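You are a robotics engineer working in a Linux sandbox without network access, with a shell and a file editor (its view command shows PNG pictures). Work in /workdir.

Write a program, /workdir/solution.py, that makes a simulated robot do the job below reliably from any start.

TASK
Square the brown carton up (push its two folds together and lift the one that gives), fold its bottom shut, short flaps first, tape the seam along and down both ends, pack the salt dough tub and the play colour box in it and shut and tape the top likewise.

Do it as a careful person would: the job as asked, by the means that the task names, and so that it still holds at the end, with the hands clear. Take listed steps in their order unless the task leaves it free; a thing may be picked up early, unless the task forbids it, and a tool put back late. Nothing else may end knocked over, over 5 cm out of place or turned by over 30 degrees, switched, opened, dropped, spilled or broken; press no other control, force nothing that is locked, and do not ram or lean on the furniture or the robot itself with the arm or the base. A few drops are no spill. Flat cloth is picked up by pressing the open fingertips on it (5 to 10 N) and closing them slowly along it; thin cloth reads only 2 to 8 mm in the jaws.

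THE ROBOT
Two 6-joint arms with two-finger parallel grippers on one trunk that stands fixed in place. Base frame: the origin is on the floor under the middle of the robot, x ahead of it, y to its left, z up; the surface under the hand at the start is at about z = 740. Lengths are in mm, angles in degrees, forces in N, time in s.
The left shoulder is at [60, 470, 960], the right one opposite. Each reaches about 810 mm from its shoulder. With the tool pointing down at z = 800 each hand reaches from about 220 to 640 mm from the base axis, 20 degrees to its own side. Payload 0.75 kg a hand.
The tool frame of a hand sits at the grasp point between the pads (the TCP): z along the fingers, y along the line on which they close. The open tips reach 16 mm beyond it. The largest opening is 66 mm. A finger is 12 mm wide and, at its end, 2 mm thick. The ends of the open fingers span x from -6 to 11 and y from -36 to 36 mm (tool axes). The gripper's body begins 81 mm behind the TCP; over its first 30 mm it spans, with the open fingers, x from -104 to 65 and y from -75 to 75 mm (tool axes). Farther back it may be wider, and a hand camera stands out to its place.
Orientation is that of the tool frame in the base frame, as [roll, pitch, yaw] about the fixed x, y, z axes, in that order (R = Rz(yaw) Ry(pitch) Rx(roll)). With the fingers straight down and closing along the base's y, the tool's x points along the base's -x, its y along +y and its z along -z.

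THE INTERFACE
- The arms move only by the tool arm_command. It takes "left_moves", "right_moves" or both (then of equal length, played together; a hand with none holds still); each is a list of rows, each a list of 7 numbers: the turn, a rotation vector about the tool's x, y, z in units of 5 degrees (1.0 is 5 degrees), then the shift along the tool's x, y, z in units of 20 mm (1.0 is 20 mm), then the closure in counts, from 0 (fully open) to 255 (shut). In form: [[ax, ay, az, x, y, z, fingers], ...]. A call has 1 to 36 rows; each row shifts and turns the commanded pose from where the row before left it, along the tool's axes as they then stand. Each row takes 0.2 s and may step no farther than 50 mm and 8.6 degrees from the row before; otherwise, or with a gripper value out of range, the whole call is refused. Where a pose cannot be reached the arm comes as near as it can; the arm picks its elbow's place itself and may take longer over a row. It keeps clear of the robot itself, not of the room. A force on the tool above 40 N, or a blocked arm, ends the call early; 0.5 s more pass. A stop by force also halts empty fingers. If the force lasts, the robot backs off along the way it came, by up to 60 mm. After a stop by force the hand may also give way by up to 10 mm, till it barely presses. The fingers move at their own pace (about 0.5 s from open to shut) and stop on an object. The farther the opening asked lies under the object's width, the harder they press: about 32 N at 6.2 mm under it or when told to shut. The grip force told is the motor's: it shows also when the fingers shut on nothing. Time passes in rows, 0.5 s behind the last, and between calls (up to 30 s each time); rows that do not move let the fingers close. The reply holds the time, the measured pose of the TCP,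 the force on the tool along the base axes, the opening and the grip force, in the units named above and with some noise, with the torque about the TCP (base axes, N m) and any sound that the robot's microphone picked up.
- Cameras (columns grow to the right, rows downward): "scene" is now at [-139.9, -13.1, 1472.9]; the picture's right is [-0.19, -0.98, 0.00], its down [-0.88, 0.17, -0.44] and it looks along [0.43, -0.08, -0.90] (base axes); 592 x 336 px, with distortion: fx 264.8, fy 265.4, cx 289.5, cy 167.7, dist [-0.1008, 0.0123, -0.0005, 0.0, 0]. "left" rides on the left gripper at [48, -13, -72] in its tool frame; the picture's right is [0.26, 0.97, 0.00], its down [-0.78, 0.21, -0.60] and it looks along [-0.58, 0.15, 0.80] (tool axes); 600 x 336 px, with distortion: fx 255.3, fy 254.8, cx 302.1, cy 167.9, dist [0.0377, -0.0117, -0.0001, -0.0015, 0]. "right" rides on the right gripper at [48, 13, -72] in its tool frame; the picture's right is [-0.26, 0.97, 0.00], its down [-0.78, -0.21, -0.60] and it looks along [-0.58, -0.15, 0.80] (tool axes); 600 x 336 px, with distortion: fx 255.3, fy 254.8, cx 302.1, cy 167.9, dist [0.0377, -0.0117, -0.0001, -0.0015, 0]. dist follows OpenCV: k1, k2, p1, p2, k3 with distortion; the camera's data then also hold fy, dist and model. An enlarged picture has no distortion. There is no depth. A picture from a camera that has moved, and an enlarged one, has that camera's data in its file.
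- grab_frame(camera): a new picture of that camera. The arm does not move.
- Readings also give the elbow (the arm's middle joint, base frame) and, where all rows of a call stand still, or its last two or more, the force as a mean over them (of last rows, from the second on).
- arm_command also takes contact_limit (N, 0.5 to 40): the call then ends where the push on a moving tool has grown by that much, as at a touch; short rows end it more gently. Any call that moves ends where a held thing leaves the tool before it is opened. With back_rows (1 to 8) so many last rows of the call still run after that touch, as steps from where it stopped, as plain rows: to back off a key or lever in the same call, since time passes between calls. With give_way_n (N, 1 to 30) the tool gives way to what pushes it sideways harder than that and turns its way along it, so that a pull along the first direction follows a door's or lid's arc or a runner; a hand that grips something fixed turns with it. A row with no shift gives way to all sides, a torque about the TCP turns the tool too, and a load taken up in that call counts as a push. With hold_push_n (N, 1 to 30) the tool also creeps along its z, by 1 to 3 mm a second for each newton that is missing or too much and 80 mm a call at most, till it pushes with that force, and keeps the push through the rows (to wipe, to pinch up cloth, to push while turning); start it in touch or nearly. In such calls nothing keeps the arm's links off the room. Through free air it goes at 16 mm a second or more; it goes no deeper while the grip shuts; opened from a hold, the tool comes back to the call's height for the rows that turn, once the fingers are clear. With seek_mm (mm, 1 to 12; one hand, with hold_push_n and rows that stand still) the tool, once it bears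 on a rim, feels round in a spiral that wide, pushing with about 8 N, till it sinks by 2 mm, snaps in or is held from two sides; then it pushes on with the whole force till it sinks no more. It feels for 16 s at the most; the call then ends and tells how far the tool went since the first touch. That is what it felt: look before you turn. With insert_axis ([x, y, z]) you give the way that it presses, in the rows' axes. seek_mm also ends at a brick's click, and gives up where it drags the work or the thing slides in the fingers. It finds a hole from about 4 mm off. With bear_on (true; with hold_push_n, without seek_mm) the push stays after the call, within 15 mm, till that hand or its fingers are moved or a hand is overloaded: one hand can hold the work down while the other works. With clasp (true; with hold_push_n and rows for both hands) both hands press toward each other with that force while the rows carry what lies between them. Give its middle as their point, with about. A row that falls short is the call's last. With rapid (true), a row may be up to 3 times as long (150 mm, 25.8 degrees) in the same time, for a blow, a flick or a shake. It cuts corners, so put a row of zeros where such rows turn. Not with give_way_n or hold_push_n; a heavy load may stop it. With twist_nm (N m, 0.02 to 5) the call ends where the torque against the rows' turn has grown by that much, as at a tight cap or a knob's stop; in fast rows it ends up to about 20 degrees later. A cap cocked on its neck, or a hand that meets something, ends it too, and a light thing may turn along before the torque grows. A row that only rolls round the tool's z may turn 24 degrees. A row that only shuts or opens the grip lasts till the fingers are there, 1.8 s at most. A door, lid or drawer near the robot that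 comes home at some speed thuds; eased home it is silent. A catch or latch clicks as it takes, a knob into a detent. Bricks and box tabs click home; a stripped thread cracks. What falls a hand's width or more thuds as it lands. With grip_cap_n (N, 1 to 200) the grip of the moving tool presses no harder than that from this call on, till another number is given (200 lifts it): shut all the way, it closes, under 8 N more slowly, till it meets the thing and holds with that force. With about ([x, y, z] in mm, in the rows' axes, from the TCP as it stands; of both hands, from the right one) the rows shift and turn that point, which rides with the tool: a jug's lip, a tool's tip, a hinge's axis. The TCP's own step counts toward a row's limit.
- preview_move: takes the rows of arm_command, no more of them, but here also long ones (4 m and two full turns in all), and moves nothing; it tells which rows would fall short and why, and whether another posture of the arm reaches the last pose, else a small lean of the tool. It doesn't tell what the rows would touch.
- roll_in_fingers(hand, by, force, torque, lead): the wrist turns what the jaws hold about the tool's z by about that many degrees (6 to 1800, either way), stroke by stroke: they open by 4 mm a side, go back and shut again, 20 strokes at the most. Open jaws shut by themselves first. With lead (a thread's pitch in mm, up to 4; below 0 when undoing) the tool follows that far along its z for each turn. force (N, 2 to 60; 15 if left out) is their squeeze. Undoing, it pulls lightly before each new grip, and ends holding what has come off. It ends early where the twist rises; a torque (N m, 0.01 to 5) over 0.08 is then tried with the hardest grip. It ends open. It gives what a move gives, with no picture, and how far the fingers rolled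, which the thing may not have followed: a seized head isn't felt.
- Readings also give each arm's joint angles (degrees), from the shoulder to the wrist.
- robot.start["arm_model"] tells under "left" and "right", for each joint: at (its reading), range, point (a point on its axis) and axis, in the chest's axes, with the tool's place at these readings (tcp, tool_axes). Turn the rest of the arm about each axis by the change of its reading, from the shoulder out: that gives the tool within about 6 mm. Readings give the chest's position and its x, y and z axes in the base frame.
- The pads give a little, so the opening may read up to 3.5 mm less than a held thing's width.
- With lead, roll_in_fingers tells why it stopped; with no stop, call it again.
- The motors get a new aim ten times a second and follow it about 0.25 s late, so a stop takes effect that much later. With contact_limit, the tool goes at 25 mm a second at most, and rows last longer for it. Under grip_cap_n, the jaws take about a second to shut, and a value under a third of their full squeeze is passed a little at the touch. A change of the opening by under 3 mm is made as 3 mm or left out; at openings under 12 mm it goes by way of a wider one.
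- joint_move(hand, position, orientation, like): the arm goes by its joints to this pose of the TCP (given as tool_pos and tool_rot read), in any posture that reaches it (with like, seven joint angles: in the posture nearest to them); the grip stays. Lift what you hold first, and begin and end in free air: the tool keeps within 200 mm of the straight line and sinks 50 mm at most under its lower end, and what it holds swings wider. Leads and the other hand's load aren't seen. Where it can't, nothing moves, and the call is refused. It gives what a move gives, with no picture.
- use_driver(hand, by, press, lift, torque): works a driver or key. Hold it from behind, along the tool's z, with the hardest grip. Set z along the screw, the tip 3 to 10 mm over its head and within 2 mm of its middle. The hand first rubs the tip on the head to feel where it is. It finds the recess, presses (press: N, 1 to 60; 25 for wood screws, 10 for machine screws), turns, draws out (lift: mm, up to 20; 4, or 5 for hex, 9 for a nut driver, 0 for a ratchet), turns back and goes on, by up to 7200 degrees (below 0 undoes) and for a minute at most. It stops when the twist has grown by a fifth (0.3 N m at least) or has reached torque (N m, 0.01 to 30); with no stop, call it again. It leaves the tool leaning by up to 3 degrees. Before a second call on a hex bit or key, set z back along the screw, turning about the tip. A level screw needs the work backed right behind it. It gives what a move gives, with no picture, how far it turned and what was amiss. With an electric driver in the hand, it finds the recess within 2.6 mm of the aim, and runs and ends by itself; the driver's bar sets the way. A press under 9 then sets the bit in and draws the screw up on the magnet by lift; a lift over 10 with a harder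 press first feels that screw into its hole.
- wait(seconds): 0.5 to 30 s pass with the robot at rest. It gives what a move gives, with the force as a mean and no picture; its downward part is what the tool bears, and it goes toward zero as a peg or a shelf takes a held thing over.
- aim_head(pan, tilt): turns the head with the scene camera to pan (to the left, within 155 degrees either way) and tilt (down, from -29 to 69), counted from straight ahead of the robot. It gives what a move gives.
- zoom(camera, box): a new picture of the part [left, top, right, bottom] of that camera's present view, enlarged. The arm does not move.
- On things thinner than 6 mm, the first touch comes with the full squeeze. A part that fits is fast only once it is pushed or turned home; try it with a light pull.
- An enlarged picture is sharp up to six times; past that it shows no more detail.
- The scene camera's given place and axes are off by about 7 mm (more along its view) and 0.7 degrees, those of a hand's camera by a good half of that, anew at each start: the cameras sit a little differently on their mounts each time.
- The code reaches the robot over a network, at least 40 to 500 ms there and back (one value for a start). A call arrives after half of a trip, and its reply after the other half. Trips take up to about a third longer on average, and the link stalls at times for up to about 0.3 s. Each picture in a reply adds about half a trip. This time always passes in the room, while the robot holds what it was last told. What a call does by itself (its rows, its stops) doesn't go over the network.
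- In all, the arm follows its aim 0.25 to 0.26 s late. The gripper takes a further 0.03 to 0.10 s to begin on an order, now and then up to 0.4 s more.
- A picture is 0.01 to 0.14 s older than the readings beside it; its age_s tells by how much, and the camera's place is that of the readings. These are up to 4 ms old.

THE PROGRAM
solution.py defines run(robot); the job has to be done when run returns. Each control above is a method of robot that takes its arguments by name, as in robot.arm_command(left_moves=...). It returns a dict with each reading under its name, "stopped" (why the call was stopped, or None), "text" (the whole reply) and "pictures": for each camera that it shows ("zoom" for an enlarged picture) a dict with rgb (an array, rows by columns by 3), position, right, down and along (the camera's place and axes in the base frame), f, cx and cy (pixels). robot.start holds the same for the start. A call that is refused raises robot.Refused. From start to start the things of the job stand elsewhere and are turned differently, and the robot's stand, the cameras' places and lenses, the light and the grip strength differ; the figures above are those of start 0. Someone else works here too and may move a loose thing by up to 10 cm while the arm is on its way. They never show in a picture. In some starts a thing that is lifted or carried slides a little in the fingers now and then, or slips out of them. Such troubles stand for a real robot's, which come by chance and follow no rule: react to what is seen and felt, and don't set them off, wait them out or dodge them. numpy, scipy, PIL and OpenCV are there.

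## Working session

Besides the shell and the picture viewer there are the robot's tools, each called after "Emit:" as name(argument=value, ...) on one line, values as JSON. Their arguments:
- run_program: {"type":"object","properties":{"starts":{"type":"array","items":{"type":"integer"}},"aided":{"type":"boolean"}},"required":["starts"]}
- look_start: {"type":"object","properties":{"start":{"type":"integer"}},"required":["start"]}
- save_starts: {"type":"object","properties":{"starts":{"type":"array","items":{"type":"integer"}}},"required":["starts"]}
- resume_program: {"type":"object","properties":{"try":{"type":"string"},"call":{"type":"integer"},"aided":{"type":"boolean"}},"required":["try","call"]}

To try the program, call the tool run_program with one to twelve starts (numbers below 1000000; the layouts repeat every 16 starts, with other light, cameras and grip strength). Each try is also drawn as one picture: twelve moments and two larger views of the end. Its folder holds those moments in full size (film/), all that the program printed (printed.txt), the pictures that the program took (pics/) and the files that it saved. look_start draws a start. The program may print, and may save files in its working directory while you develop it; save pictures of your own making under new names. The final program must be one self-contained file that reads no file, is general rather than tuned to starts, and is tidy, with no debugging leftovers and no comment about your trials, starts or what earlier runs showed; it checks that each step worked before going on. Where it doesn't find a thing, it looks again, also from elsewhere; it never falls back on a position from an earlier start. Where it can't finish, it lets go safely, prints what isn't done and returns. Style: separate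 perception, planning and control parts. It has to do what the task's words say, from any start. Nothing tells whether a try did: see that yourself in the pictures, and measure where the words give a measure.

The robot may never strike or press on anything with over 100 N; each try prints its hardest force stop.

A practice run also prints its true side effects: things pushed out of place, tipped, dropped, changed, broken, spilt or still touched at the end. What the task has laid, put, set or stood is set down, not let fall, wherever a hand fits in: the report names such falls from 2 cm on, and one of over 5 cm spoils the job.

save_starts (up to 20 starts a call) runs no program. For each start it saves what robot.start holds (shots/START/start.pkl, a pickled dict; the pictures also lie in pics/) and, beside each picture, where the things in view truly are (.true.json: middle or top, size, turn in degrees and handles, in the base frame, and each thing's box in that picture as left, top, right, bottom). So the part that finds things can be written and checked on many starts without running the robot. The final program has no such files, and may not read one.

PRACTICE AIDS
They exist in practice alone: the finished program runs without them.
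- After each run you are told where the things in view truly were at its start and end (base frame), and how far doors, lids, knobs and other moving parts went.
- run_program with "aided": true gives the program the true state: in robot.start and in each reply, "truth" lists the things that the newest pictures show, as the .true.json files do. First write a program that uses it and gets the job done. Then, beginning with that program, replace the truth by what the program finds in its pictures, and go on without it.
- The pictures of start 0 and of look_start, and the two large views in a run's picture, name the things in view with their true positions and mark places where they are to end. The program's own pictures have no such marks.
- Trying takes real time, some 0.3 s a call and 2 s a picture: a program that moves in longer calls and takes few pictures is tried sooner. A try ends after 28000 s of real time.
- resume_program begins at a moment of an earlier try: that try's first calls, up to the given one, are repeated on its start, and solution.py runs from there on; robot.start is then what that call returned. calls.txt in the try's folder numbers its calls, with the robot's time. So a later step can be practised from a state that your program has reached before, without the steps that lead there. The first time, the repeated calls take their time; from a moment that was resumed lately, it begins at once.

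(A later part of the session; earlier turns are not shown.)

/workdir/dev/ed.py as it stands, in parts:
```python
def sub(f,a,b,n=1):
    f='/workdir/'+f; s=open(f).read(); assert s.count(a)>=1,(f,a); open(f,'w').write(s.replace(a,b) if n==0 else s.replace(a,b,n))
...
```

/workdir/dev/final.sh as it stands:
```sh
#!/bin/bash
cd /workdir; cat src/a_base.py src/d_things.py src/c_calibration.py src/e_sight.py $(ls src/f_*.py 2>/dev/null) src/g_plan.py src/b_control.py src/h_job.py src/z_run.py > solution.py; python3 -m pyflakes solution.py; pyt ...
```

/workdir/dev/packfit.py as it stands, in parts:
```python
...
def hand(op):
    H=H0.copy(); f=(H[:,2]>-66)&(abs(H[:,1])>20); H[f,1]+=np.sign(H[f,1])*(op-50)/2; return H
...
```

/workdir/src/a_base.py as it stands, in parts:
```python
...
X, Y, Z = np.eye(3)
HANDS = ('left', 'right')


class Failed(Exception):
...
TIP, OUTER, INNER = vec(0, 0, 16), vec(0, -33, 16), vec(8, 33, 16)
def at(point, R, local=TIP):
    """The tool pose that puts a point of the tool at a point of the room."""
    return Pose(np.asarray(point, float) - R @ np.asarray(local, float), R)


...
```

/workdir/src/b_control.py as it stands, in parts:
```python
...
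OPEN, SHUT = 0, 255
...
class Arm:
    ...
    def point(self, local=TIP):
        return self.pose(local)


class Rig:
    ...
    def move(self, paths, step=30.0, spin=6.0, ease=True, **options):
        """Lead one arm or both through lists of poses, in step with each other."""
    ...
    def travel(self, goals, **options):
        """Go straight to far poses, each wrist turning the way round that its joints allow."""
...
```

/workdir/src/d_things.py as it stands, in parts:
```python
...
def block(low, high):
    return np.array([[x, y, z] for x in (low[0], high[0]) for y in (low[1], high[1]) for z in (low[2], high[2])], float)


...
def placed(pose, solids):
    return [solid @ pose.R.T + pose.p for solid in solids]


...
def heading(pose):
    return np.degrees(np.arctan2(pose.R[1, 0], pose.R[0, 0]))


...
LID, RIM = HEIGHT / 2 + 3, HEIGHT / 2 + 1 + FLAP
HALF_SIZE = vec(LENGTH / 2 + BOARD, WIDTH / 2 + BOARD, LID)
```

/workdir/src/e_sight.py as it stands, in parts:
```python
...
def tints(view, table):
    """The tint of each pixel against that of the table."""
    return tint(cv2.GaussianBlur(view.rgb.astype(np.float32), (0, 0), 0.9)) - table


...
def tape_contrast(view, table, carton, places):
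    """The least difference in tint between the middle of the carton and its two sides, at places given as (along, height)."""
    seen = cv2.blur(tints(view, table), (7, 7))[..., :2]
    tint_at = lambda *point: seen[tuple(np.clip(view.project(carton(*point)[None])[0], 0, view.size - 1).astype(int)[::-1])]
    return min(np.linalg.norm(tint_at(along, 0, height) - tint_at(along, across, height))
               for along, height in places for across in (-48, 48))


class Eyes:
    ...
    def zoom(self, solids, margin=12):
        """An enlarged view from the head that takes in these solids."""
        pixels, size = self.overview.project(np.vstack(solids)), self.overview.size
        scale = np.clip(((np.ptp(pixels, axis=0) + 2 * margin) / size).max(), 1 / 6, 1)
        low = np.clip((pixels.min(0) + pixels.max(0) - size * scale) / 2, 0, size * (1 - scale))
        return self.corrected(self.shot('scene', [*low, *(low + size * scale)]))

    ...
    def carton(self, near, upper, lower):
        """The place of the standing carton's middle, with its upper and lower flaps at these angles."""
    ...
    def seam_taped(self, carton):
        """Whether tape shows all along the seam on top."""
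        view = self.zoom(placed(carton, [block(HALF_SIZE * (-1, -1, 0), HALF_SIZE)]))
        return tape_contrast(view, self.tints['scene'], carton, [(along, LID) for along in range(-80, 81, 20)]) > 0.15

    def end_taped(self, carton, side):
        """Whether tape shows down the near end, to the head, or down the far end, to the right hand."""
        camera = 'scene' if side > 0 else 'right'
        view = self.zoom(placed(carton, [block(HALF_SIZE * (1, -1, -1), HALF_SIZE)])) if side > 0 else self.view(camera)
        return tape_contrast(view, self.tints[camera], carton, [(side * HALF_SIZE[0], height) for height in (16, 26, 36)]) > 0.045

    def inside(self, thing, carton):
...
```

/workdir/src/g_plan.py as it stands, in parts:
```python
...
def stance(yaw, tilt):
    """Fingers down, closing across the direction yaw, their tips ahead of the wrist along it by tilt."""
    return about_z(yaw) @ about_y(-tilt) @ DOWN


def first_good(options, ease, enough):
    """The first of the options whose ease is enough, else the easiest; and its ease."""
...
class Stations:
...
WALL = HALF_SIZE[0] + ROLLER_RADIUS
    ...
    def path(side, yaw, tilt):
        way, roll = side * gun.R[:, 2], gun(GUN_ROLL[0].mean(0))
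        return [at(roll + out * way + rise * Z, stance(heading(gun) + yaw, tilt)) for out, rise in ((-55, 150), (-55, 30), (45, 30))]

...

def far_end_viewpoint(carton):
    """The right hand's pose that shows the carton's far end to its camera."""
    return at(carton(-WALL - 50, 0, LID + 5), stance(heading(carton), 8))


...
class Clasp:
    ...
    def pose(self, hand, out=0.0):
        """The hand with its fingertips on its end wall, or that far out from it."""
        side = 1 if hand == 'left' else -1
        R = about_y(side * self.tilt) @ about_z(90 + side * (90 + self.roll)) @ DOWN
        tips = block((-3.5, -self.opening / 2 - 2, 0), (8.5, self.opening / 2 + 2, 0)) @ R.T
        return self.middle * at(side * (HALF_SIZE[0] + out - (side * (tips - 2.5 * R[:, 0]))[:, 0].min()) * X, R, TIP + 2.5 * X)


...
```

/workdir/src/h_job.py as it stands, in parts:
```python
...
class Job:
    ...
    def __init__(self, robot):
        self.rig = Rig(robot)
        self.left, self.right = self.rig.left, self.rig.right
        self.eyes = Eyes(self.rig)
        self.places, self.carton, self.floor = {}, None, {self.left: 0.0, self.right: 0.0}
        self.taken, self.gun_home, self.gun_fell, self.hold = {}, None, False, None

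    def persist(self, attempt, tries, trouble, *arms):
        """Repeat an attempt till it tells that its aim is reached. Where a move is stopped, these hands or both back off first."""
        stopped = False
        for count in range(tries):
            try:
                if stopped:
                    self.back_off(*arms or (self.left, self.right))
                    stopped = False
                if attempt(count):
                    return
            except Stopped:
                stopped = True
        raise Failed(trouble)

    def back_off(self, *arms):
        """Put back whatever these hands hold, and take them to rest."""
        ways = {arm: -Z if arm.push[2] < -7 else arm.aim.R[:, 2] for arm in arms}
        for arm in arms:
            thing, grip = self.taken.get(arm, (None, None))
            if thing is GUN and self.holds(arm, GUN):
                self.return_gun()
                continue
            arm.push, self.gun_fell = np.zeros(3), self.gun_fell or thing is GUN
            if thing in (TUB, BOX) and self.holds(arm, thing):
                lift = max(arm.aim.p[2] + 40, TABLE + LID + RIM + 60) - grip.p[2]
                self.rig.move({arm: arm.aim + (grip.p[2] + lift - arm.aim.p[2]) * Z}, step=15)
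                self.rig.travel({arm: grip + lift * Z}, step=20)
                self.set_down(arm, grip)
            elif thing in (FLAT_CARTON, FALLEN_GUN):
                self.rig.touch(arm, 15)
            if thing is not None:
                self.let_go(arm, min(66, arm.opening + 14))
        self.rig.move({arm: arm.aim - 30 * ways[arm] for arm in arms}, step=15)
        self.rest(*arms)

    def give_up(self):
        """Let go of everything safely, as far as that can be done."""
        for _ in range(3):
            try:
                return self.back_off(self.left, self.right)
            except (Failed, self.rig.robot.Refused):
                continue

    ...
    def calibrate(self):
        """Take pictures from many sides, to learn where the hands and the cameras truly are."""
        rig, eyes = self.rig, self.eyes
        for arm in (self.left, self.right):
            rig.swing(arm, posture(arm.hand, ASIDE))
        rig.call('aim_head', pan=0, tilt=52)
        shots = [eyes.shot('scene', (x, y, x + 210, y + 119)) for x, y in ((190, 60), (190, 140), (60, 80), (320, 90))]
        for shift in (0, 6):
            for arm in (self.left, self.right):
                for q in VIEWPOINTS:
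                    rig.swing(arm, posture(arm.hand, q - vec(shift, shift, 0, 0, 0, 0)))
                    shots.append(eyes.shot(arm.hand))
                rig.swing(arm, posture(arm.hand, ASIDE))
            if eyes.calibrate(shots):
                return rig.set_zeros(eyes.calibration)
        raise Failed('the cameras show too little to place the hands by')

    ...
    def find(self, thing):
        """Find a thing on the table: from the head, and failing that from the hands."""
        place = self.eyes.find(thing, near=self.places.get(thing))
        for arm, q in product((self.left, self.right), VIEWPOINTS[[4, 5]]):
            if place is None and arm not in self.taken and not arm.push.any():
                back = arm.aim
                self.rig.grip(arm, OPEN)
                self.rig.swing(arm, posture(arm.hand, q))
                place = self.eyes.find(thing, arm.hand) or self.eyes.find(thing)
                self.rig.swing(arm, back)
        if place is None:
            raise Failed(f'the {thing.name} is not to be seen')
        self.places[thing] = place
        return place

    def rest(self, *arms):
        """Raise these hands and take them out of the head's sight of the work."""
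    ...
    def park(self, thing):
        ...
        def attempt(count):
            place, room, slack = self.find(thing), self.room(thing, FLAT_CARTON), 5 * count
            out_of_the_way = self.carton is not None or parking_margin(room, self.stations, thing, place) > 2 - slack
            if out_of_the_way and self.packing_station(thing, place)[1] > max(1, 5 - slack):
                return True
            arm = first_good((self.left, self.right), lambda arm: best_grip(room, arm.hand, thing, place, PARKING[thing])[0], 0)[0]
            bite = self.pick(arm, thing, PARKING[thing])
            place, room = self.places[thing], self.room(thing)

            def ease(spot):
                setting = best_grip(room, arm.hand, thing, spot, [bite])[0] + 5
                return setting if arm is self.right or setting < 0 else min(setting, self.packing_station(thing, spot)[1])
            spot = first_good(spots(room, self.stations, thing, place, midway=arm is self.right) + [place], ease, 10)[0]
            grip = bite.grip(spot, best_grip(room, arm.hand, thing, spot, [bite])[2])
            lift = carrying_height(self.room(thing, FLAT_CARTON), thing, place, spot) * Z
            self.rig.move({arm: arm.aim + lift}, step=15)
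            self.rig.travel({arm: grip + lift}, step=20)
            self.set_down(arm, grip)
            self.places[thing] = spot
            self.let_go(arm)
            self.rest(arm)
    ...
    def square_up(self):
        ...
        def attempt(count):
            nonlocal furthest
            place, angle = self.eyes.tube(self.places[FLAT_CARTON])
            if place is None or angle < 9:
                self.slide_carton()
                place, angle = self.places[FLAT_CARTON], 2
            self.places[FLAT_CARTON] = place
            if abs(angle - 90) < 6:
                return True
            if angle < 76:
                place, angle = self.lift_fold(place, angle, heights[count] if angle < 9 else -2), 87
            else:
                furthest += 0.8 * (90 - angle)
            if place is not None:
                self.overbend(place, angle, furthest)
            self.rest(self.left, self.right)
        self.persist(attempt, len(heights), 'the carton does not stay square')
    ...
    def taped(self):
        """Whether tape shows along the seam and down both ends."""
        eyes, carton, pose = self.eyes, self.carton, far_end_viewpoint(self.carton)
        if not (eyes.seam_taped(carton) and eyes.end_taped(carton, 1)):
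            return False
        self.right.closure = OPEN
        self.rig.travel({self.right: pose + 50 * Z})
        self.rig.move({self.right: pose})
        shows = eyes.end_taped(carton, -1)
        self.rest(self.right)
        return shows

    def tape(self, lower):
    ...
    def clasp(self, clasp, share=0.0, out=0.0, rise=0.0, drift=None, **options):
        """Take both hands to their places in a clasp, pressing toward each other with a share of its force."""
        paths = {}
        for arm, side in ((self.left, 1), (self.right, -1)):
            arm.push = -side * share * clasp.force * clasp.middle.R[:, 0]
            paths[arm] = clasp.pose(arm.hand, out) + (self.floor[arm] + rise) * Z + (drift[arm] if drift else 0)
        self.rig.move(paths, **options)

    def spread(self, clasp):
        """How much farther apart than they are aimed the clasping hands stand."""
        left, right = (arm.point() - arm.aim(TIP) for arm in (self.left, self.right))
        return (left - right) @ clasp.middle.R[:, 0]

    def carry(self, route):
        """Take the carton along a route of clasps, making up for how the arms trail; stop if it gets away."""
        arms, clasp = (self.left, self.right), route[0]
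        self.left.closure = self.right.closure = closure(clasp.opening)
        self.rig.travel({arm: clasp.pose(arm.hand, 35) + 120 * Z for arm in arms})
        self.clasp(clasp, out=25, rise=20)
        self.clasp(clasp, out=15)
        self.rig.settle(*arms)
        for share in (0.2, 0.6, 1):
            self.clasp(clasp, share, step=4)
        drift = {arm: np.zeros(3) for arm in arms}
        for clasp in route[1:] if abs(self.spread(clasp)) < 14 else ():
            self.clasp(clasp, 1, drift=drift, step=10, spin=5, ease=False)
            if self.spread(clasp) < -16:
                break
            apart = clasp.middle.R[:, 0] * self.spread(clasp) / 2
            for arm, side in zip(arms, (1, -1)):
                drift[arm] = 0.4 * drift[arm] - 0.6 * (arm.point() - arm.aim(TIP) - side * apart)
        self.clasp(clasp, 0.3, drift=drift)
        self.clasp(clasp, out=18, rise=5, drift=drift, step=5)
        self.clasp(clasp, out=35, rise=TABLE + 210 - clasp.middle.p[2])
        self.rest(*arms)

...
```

```bash
cd /workdir; cat dev/rec.py | head -60
```

```text
"""rec.py run first last [flags]: the flight recorder. flags: l r (hands, in the true carton's frame; w = world), g (gun), f (flaps), c (only rows where the carton moved)"""
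import sys,pickle,glob,numpy as np
from scipy.spatial.transform import Rotation
def load(run):
    f=open(sorted(glob.glob(f'/workdir/runs/{run}*'))[0]+'/rec.pkl','rb'); out=[]
    while True:
        try: out.append(pickle.load(f))
        except EOFError: return out
def I(v): return ','.join('%d'%round(x) for x in np.ravel(v))
def box(T):
    if 'brown carton' not in T: return None
    t=T['brown carton']; y=np.radians(t['yaw']); a=np.array([np.cos(y),np.sin(y),0])
    if t['tilt']<45:
        y+=np.pi/2; return np.array(t['centre'],float),Rotation.from_rotvec([0,0,(y+np.pi/2)%np.pi-np.pi/2]).as_matrix()
    a*=np.sign(a[1]); b=np.cross([0,0,1],a); f=np.array(t['centre'])
    ins=np.array([t['centre'] for n,t in T.items() if (n.endswith(' wall') or 'inside' in n) and 'centre' in t] or [f]).mean(0); side=np.sign((ins-f)@b)
    return f+side*b*71.75,np.column_stack([a,b,[0,0,1]])
if __name__=='__main__':
    run,a,b=sys.argv[1],int(sys.argv[2]),int(sys.argv[3]); fl=sys.argv[4] if len(sys.argv)>4 else 'lr'
    T={}; last=None
    for r in load(run):
        if 'brown carton' in r['truth']: T={k:v for k,v in T.items() if 'carton' not in k or 'flap' in k}
        T.update(r['truth'])
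        if not a<=r['n']<=b: continue
        B=box(T); s=f"{r['n']} {r['stack'][1 if r['stack'] and r['stack'][0].startswith(('roll','clasp')) and len(r['stack'])>1 else 0] if r['stack'] else ''}"
        key=None
        if B: key=np.r_[B[0],np.degrees(np.arctan2(B[1][1,0],B[1][0,0]))]; s+=' B'+I(key)+('' if 'brown carton' in r['truth'] else '?')+(' t%d'%T['brown carton']['tilt'] if T['brown carton']['tilt'] not in(0,90) else '')
        if 'c' in fl:
            if last is not None and key is not None and np.abs(key-last).max()<3 and not r['stopped']: continue
            last=key
        p0,R0=(np.zeros(3),np.eye(3)) if 'w' in fl or not B else B
        for h in('left','right'):
            if h[0] in fl:
                m=r['arms'][h]; tip=m['p']+m['R'][:,2]*16; aim=m['ap']+m['aR'][:,2]*16
                s+=f" {h[0].upper()}{I(R0.T@(tip-p0))} e{I(R0.T@(tip-aim))} F{I(R0.T@m['F'])}"+(' o%d'%m['op'] if 'o' in fl else '')
        if 'k' in fl and r['hold']:
            m=r['arms']['right']; hp,hR=r['hold']; s+=' K'+I(R0.T@(m['p']+m['R']@hR.T@(np.array([141.5,-50.5,0])-hp)-p0))
        if 'g' in fl and 'red tape gun' in T: g=T['red tape gun']; s+=f" G{I(g['centre'])} y{g['yaw']:.0f} t{g['tilt']:.0f}"+('' if 'red tape gun' in r['truth'] else '?')
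        if 'f' in fl: s+=' '+' '.join(''.join(w[0] for w in n.split()[2:])+'%.0f'%t['now'] for n,t in sorted(T.items()) if 'now' in t and 'carton' in n and abs(t['now'])>2.5 and abs(t['now']-90)>2)
        print(s+(' '+r['heard'][:10] if r['heard'] else '')+(' STOP' if r['stopped'] else ''))
```

```bash
cd /workdir && cat dev/ed.py
python3 - <<'E'
import sys; sys.path.insert(0,'dev')
from ed import *
sub('src/e_sight.py','''    def end_taped(self, carton, side):
        """Whether tape shows down the near end, to the head, or down the far end, to the right hand."""
        camera = 'scene' if side > 0 else 'right'
        view = self.zoom(placed(carton, [block(HALF_SIZE * (1, -1, -1), HALF_SIZE)])) if side > 0 else self.view(camera)
        return tape_contrast(view, self.tints[camera], carton, [(side * HALF_SIZE[0], height) for height in (16, 26, 36)]) > 0.045
''','''    def end_taped(self, carton, hand):
        """Whether tape shows down the end that this hand is looking at."""
        places = [(SIDE[hand] * HALF_SIZE[0], height) for height in (16, 26, 36)]
        return tape_contrast(self.view(hand), self.tints[hand], carton, places) > 0.07
''')
sub('src/a_base.py',"HANDS = ('left', 'right')\n","HANDS = ('left', 'right')\nSIDE = {'left': 1, 'right': -1}\n")
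sub('src/g_plan.py','''def far_end_viewpoint(carton):
    """The right hand's pose that shows the carton's far end to its camera."""
    return at(carton(-WALL - 50, 0, LID + 5), stance(heading(carton), 8))
''','''def end_viewpoint(carton, hand):
    """The pose from which this hand's camera sees the carton's end on its side."""
    return at(carton(SIDE[hand] * (WALL + 50), 0, LID + 5), stance(heading(carton) + 90 * (1 + SIDE[hand]), 8))
''')
sub('src/g_plan.py',"side = 1 if hand == 'left' else -1\n","side = SIDE[hand]\n")
sub('src/h_job.py','''        eyes, carton, pose = self.eyes, self.carton, far_end_viewpoint(self.carton)
        if not (eyes.seam_taped(carton) and eyes.end_taped(carton, 1)):
            return False
        self.right.closure = OPEN
        self.rig.travel({self.right: pose + 50 * Z})
        self.rig.move({self.right: pose})
        shows = eyes.end_taped(carton, -1)
        self.rest(self.right)
        return shows
''','''        if not self.eyes.seam_taped(self.carton):
            return False
        poses = {arm: end_viewpoint(self.carton, arm.hand) for arm in self.arms}
        self.left.closure = self.right.closure = OPEN
        self.rig.travel({arm: pose + 60 * Z for arm, pose in poses.items()})
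        self.rig.move(poses)
        shows = all(self.eyes.end_taped(self.carton, hand) for hand in HANDS)
        self.rest(*self.arms)
        return shows
''')
sub('src/h_job.py',"        self.left, self.right = self.rig.left, self.rig.right\n","        self.left, self.right = self.arms = self.rig.left, self.rig.right\n")
E
grep -n "self.left, self.right" src/h_job.py | wc -l; awk 'length>120' src/*.py | wc -l; awk 'length>130' src/*.py | wc -l; cat dev/off3.py; which black ruff pycodestyle flake8 yapf autopep8
```

```text
def sub(f,a,b,n=1):
    f='/workdir/'+f; s=open(f).read(); assert s.count(a)>=1,(f,a); open(f,'w').write(s.replace(a,b) if n==0 else s.replace(a,b,n))
def between(f,a,b,new):
    """replace from the first a up to (not including) the next b"""
    f='/workdir/'+f; s=open(f).read(); i=s.index(a); j=len(s) if b is None else s.index(b,i+len(a)); open(f,'w').write(s[:i]+new+s[j:])
17
54
9
import sys,glob,pickle
exec(open('/workdir/dev/offline.py').read().split('def load')[0]) if False else None
src=''.join(open('/workdir/src/'+f).read() for f in ('a_base.py','d_things.py','c_calibration.py','e_sight.py','g_plan.py','b_control.py','h_job.py'))
exec(src)
d=open('/workdir/dev/dbg2.py').read(); exec(d[d.index('def _unpack'):d.index('def checkpoint')]); exec(d[d.index('def draw'):d.index('def keep')])
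np.set_printoptions(precision=2,suppress=True,linewidth=200)
def loadp(f): return _unpack(pickle.load(open(f,'rb')),{})which: no black in (/usr/local/sbin:/usr/local/bin:/usr/sbin:/usr/bin:/sbin:/bin)
which: no ruff in (/usr/local/sbin:/usr/local/bin:/usr/sbin:/usr/bin:/sbin:/bin)
which: no pycodestyle in (/usr/local/sbin:/usr/local/bin:/usr/sbin:/usr/bin:/sbin:/bin)
which: no flake8 in (/usr/local/sbin:/usr/local/bin:/usr/sbin:/usr/bin:/sbin:/bin)
which: no yapf in (/usr/local/sbin:/usr/local/bin:/usr/sbin:/usr/bin:/sbin:/bin)
which: no autopep8 in (/usr/local/sbin:/usr/local/bin:/usr/sbin:/usr/bin:/sbin:/bin)
```

```bash
cd /workdir && python3 - <<'E'
import sys; sys.path.insert(0,'dev')
from ed import *
H='src/h_job.py'
sub(H,"self.back_off(*arms or (self.left, self.right))","self.back_off(*(arms or self.arms))")
sub(H,"self.back_off(self.left, self.right)","self.back_off(*self.arms)",0)
sub(H,"for arm in (self.left, self.right):","for arm in self.arms:",0)
sub(H,"product((self.left, self.right), VIEW","product(self.arms, VIEW")
sub(H,"first_good((self.left, self.right), lambda","first_good(self.arms, lambda")
sub(H,"self.rest(self.left, self.right)","self.rest(*self.arms)")
sub(H,"for arm in (self.left, self.right))","for arm in self.arms)")
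sub(H,"arms, clasp = (self.left, self.right), route[0]","arms, clasp = self.arms, route[0]")
sub(H,'''        for arm, side in ((self.left, 1), (self.right, -1)):
            arm.push = -side * share''','''        for arm in self.arms:
            arm.push = -SIDE[arm.hand] * share''')
sub(H,'''            for arm, side in zip(arms, (1, -1)):
                drift[arm] = 0.4 * drift[arm] - 0.6 * (arm.point() - arm.aim(TIP) - side * apart)''','''            for arm in arms:
                drift[arm] = 0.4 * drift[arm] - 0.6 * (arm.point() - arm.aim(TIP) - SIDE[arm.hand] * apart)''')
E
grep -n "self.left, self.right" src/h_job.py; awk 'length>120 {print FILENAME":"FNR": "$0}' src/*.py; cat dev/dbg2.py | head -90
```

```text
14:        self.left, self.right = self.arms = self.rig.left, self.rig.right
222:        rig, left, right = self.rig, self.left, self.right
267:        rig, left, right = self.rig, self.left, self.right
385:        rig, left, right, carton = self.rig, self.left, self.right, self.carton
414:        rig, left, right, carton = self.rig, self.left, self.right, self.carton
606:        left, right, carton = self.left, self.right, self.felt(self.right)
src/a_base.py:176:     """How far each joint trails its command: by load, when the tool exerts push (N) and twist (N m), and by friction."""
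src/a_base.py:181:     return (moment(pose.p, push) + axes @ twist) / STIFFNESS - SAG_PER_LEVER * lever, PLAY_FIXED + PLAY_PER_LEVER * np.abs(lever)
src/b_control.py:14:     """What a hand carries: its weight, and in the tool frame its centre of mass and the point at which it bears on the work."""
src/b_control.py:149:                              forward(arm.hand, arm.q_aim + (q - arm.q_aim) * share)[0].R) for share in (1 / 3, 2 / 3, 1)]
src/b_control.py:209:         stopped = self.call('arm_command', **{f'{arm.hand}_moves': rows}, contact_limit=force + friction_to_come)['stopped']
src/c_calibration.py:79:                 slope = np.column_stack([(misses(self.values + s, chosen, track)[1] - miss).ravel() * 1e3 for s in steps])
src/d_things.py:58: GUN_PLATE = [np.array([(x, y, -GUN_MIDDLE) for x, y in ((-45, -35), (-45, 22), (60, 30), (154, -45), (141, -63))], float)]
src/d_things.py:76:     """The standing carton's walls and flaps about its middle; upper and lower are the short and the long flaps' angles."""
src/e_sight.py:6:            'yellow': (0.22, -0.98), 'red': (1.2, -0.25), 'glossy red': (0.75, -0.1), 'purple': (0.52, 0.57), 'blue': (-0.63, 0.55)}
src/e_sight.py:9: BEHIND, UNDER_GUN = block((480, -340, TABLE), (800, 120, TABLE + 60)), block((180, -700, TABLE), (850, 200, TABLE + 100))
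src/e_sight.py:51:         """The weights round the solids' outline, and a mask of the outline within them, less what other solids cover."""
src/e_sight.py:95:         areas = stats[1:, cv2.CC_STAT_AREA] * (np.linalg.norm(places - self.view.pose.p, axis=1) / self.view.focal[0]) ** 2
src/e_sight.py:158:         return [upright(*best_fit(lambda values: score(upright(*values) * rest), starts, (15, 15, 8), 3)) * rest] if starts else []
src/e_sight.py:167:     """The shut carton's place, made exact across its length by its seam or the tape on that, and by its lid's long edges."""
src/e_sight.py:180:     return max((carton * upright(0, across, yaw, 0) for across in np.arange(-12, 12.1, 1) for yaw in np.arange(-7, 7.1, 0.5)), key=score)
src/e_sight.py:222:     """The least difference in tint between the middle of the carton and its two sides, at places given as (along, height)."""
src/e_sight.py:224:     tint_at = lambda *point: seen[tuple(np.clip(view.project(carton(*point)[None])[0], 0, view.size - 1).astype(int)[::-1])]
src/e_sight.py:298:         starts = [(near.p[0], near.p[1] + dy, heading(near), angle) for dy in range(-60, 61, 20) for angle in range(2, 120, 11)]
src/e_sight.py:307:         values = self.fit(lambda x, y, yaw, skew: placed(place(x, y, yaw), carton_parts(upper, lower, np.clip(skew, -14, 14))),
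src/e_sight.py:314:         return lid_place(self.zoom(placed(carton, [block(HALF_SIZE * (-1, -1, 1), HALF_SIZE)]), 16), self.tints['scene'], carton)
src/e_sight.py:333:         return held_gun(self.zoom(placed(tool * guess.inverse(), GUN_RED + GUN_TAPE), 22), self.tints['scene'], tool, guess)
src/e_sight.py:338:         gun, shows = gun and fallen_gun(self.zoom(placed(gun, GUN_RED + GUN_TAPE), 30), self.tints['scene']) or (None, False)
src/g_plan.py:71:         gaps = [z - TABLE, np.maximum(x - PLATFORM_EDGE, z - PLATFORM_TOP), leaflet, np.maximum(self.gap(points), z - CLUTTER_TOP)]
src/g_plan.py:101:            BOX: [Bite(ahead, max(27, 0.56 * tilt), tilt) for ahead in (0, -28, 28) for tilt in (0, 20, -20, 35, 50, 65)]}
src/g_plan.py:117:     """The left hand's pose that sets the tub or the box on the carton's floor; it leans the tub, to keep clear of the flaps."""
src/g_plan.py:144:                                   np.maximum(y - 215, np.maximum(-x, x - 110)), points[..., 1] - self.packing.p[1] - 120])
src/g_plan.py:185:         merit = np.minimum(gaps, 14) - 0.1 * np.linalg.norm(nudges, axis=1) - 0.1 * np.linalg.norm(nudges - last, axis=1)
src/g_plan.py:192:     """The hands' poses on the flat carton, in its frame, that serve along a whole route: both hands', or the right one's."""
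src/g_plan.py:208: SQUEEZE = ((8, 6), (14, 6), (14, 10), (14, 14), (14, 18), (14, 22), (20, 19), (30, 13), (45, 8.5), (60, 7), (75, 6), (87, 5.5))
src/g_plan.py:254:     """Fingers down with the wrist leaning toward the carton's +x by along and its +y by across; closing is in its axes."""
src/g_plan.py:274:     reached = min(joint_margin('left', short_flap_pinch(place, 1, 0, reach)) for place in places for reach in (40, 80)) > 2
src/g_plan.py:286:     """The open left hand with its outer finger on the long flap at -y; once that is shut, the inner one is on the other."""
src/g_plan.py:341:     """The shut right hand's poses that tip the gun over from its edge: onto its side plate if there is room for that."""
src/g_plan.py:344:         return [at(roll + out * way + rise * Z, stance(heading(gun) + yaw, tilt)) for out, rise in ((-55, 150), (-55, 30), (45, 30))]
src/g_plan.py:361:     """The hand's poses that take a fallen gun by the end of its handle and upend it, and those that lay it down at home."""
src/g_plan.py:364:         rising = [at(upended(place, angle), stance(heading(gun) + spin, tilt * (1 - angle / 90))) for angle in range(0, 91, 15)]
src/g_plan.py:365:         return rising, [at(upended(goal, angle), stance(heading(goal) + last, 0.55 * angle * cosd(last))) for angle in range(70, -1, -10)]
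src/g_plan.py:394:     """How both hands hold the carton by its end walls: the point midway between them, their tilt, roll, opening and force."""
src/g_plan.py:404:         return self.middle * at(side * (HALF_SIZE[0] + out - (side * (tips - 2.5 * R[:, 0]))[:, 0].min()) * X, R, TIP + 2.5 * X)
src/g_plan.py:431:     """Clasps that lift the carton off its head, turn it over about its long axis at a height, and stand it on its bottom."""
src/g_plan.py:440:     poses = [(hand, clasp.pose(hand, out)) for clasp in flipping_route(carton, height) for hand in HANDS for out in (0, 25)]
src/g_plan.py:447:     return max(options, key=lambda option: min(flipping_ease(room, *option), 14) + 0.03 * option[0].p[1] - 0.05 * option[1])
src/h_job.py:20:         """Repeat an attempt till it tells that its aim is reached. Where a move is stopped, these hands or both back off first."""
src/h_job.py:162:         return first_good(options, lambda carton: packing_ease(self.room(thing, FLAT_CARTON, carton=carton), thing, place), 11)
src/h_job.py:165:         """Stand the tub or the box where the left hand can take it for packing, and where it is not in the way till then."""
src/h_job.py:177:                 return setting if arm is self.right or setting < 0 else min(setting, self.packing_station(thing, spot)[1])
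src/h_job.py:221:         """Push the carton's two folds together and lift the right one. Gives the carton's place once its walls stand."""
src/h_job.py:244:             left.push, right.push = place.R @ vec(0, -way[1], -3), place.R @ (way - np.interp(angle, (20, 45), (0, 1.5)) * Z)
src/h_job.py:361:         rig.move({arm: [short_flap_pinch(place, side, 0, 42) for place in between([start, self.felt(arm)], 30, 9)]}, step=8, spin=2.5)
src/h_job.py:369:         """Pinch each short flap and bend it part way in: so it is easy to fold, and keeps the open tube from shearing."""
src/h_job.py:493:         """Upend the gun by its handle, whichever side it lies on, and lay it down on its side plate where it belongs."""
src/h_job.py:647:         """Roll on along the seam. Gives the height at which the roller seems to run; None once it is over the near edge."""
src/h_job.py:702:         """Roll the tape up the far end, along the seam and down the near end, and cut it. True if it went on in one piece."""


# ---- debugging layer (development only)
import pickle as _pk, base64 as _b64, zlib as _zl, time as _time, traceback as _tb, sys as _sys
np.set_printoptions(precision=1,suppress=True,linewidth=200)
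LOG=open('log.txt','w'); REC=open('rec.pkl','wb'); TRUTH={}; D=dict(calls=0,clock=0,n=0,job=None)
def log(*a): print(*a,file=LOG,flush=True)
_call=Rig.call
def _logged(self,name,**kw):
    D['calls']+=1
    r=_call(self,name,**kw); D['clock']=r.get('clock',D['clock'])
    for t in r.get('truth') or []: TRUTH[t['name']]=t
    _pk.dump(dict(n=D['calls'],name=name,where=_where(),stack=_stack(),t=D['clock'],stopped=r.get('stopped'),heard=r['text'].partition('heard:')[2].partition('\n')[0][:30],
        arms={h:dict(p=a.pose.p,R=a.pose.R,ap=a.aim.p,aR=a.aim.R,F=a.force,push=a.push,op=a.opening,q=a.q,qa=a.q_aim,qm=a.measured_joints(),qc=inverse(h,a.command,a.q_aim),zero=a.zero,T=np.array(self.readings[h+'_wrist_torque'])) for h,a in self.arms.items()},
        truth={t['name']:{k:t[k] for k in('centre','yaw','tilt','now','handles') if k in t} for t in r.get('truth') or [] if any(w in t['name'] for w in('brown carton','gun','tub','colour box'))},
        carton=D['job'] and D['job'].carton and (D['job'].carton.p,D['job'].carton.R),hold=D['job'] and D['job'].hold and (D['job'].hold.p,D['job'].hold.R)),REC); REC.flush()
    tch=r.get('stopped') and "row's line" in r['stopped'] and any(_sys._getframe(k).f_code.co_name=='touch' for k in range(2,7))
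    notes=[l[:130] for l in r['text'].split('\n') if l and not l.startswith(('left_','right_','clock','chest','head','right joints','left joints','stops so far')) and name not in('zoom','grab_frame') and not tch]
    if notes: log('   !',D['calls'],_where(),*notes)
    return r
Rig.call=_logged
def _where():
    f=_sys._getframe(1)
    while f and not(isinstance(f.f_locals.get('self'),Job) and not f.f_code.co_name.startswith(('_','<'))): f=f.f_back
    return f and f'{f.f_code.co_name}:{f.f_lineno}'
def _stack():
    f=_sys._getframe(1); s=[]
    while f:
        if isinstance(f.f_locals.get('self'),Job) and not f.f_code.co_name.startswith(('_','<','g')) or f.f_code.co_name.startswith('grip_gun'): s.append(f'{f.f_code.co_name}:{f.f_lineno}')
        f=f.f_back
    return s
def show(arm,tag='',F=None,t=TIP):
    F=F or Pose()
    log(f"{D['calls']} {tag} {arm.hand[0]}",F.inverse()(arm.point(t)),'err',F.R.T@(arm.point(t)-arm.aim(t)),'F',F.R.T@arm.force,'op',arm.opening)
def carton(tag=''):
    c=TRUTH.get('brown carton')
    log('   T',tag,c and (c['centre'],c['yaw'],c['tilt']),' '.join(''.join(w[0] for w in n.split()[2:])+'=%.0f'%t['now'] for n,t in sorted(TRUTH.items()) if 'now' in t and 'carton' in n and abs(t['now'])>.6 and 'back wall' not in n and 'right wall' not in n))
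def draw(v,solids,img=None,col=(0,255,0)):
    img=v.rgb[:,:,::-1].copy() if img is None else img
    for s in solids: cv2.polylines(img,[cv2.convexHull((np.clip(v.project(s),-3e3,3e3)*16).round().astype(np.int32))],True,col,1,cv2.LINE_AA,4)
    return img
def keep(name,img):
    cv2.imwrite(f"{D['calls']:04d}_{name}.png",img)
def peek(name,P,r=170):
    """a debugging picture round a point"""
    v=D['job'].eyes.zoom([block(np.array(P)-r*.7,np.array(P)+r*.7)],0); keep(name,v.rgb[:,:,::-1]); carton(name); return v
def wrap_fn(name,after):
    f=globals()[name]
    def g(*a,**k):
        r=f(*a,**k); after(r,*a,**k); return r
    globals()[name]=g
def _located(r,thing,view,table,near=None):
    if r[0] is None: return log('   locate',thing.name,'none')
    if near is None and view.pose.p[2]>1400: return
    t=TRUTH.get('red tape gun' if thing is GUN else thing.name); e=''
    if t: e=vec(*(r[0].p[:2]-t['centre'][:2]),wrap(heading(r[0])-t['yaw']-90*(thing is FLAT_CARTON),thing.symmetry or 1e-3))
    log(f"   {D['calls']} see {thing.name.split()[-1]} {'S' if view.pose.p[2]>1400 else 'H'}",vec(*r[0].p[:2],heading(r[0])),'' if r[1] else 'NO','err',e)
    keep(thing.name.split()[-1],draw(view,placed(r[0],thing.marks)))
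wrap_fn('locate',_located)
def _pack(o,memo):
    if isinstance(o,Thing): return ('@thing',[k for k,v in globals().items() if v is o][0])
    if type(o).__name__ in globals() and type(o) is globals()[type(o).__name__] and hasattr(o,'__dict__') and type(o).__module__==Job.__module__:
        if id(o) in memo: return ('@ref',id(o))
        memo.add(id(o)); return ('@obj',type(o).__name__,id(o),{k:_pack(v,memo) for k,v in o.__dict__.items() if k not in('robot','reply','readings')})
    if isinstance(o,dict): return ('@dict',[(_pack(k,memo),_pack(v,memo)) for k,v in o.items()])
    if isinstance(o,(list,tuple)): return ('@seq',isinstance(o,list),[_pack(v,memo) for v in o])
    return ('@raw',o)
def _unpack(p,memo):
    if p[0]=='@thing': return globals()[p[1]]
    if p[0]=='@ref': return memo[p[1]]
    if p[0]=='@obj':
        o=memo[p[2]]=object.__new__(globals()[p[1]])
        for k,v in p[3].items(): setattr(o,k,_unpack(v,memo))
        return o
    if p[0]=='@dict': return {_unpack(k,memo):_unpack(v,memo) for k,v in p[1]}
    if p[0]=='@seq': r=[_unpack(v,memo) for v in p[2]]; return r if p[1] else tuple(r)
    return p[1]
def checkpoint(name,index):
    D['job'].rig.call('wait',seconds=.5); D['job'].stamp=D['clock']
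    open(f'ck_{name}.txt','w').write(f"{D['calls']} "+_b64.b64encode(_zl.compress(_pk.dumps((_pack(D['job'],set()),index,D['calls'],TRUTH)))).decode())
    log(f"== ck {name} call {D['calls']} t={D['clock']:.0f}")
def run(robot):
    index=0
    if STATE:
        S=[_pk.loads(_zl.decompress(_b64.b64decode(s))) for s in STATE]
        p,index,D['calls'],T=min(S,key=lambda s:abs(s[0][3].get('stamp',(0,0))[1]-robot.start.get('clock',0))); TRUTH.update(T)
        job=_unpack(p,{}); job.rig.robot=robot; job.rig.reply=job.rig.readings=robot.start
    else: job=Job(robot)
    D['job']=job
    for t in robot.start.get('truth') or []: TRUTH[t['name']]=t
```

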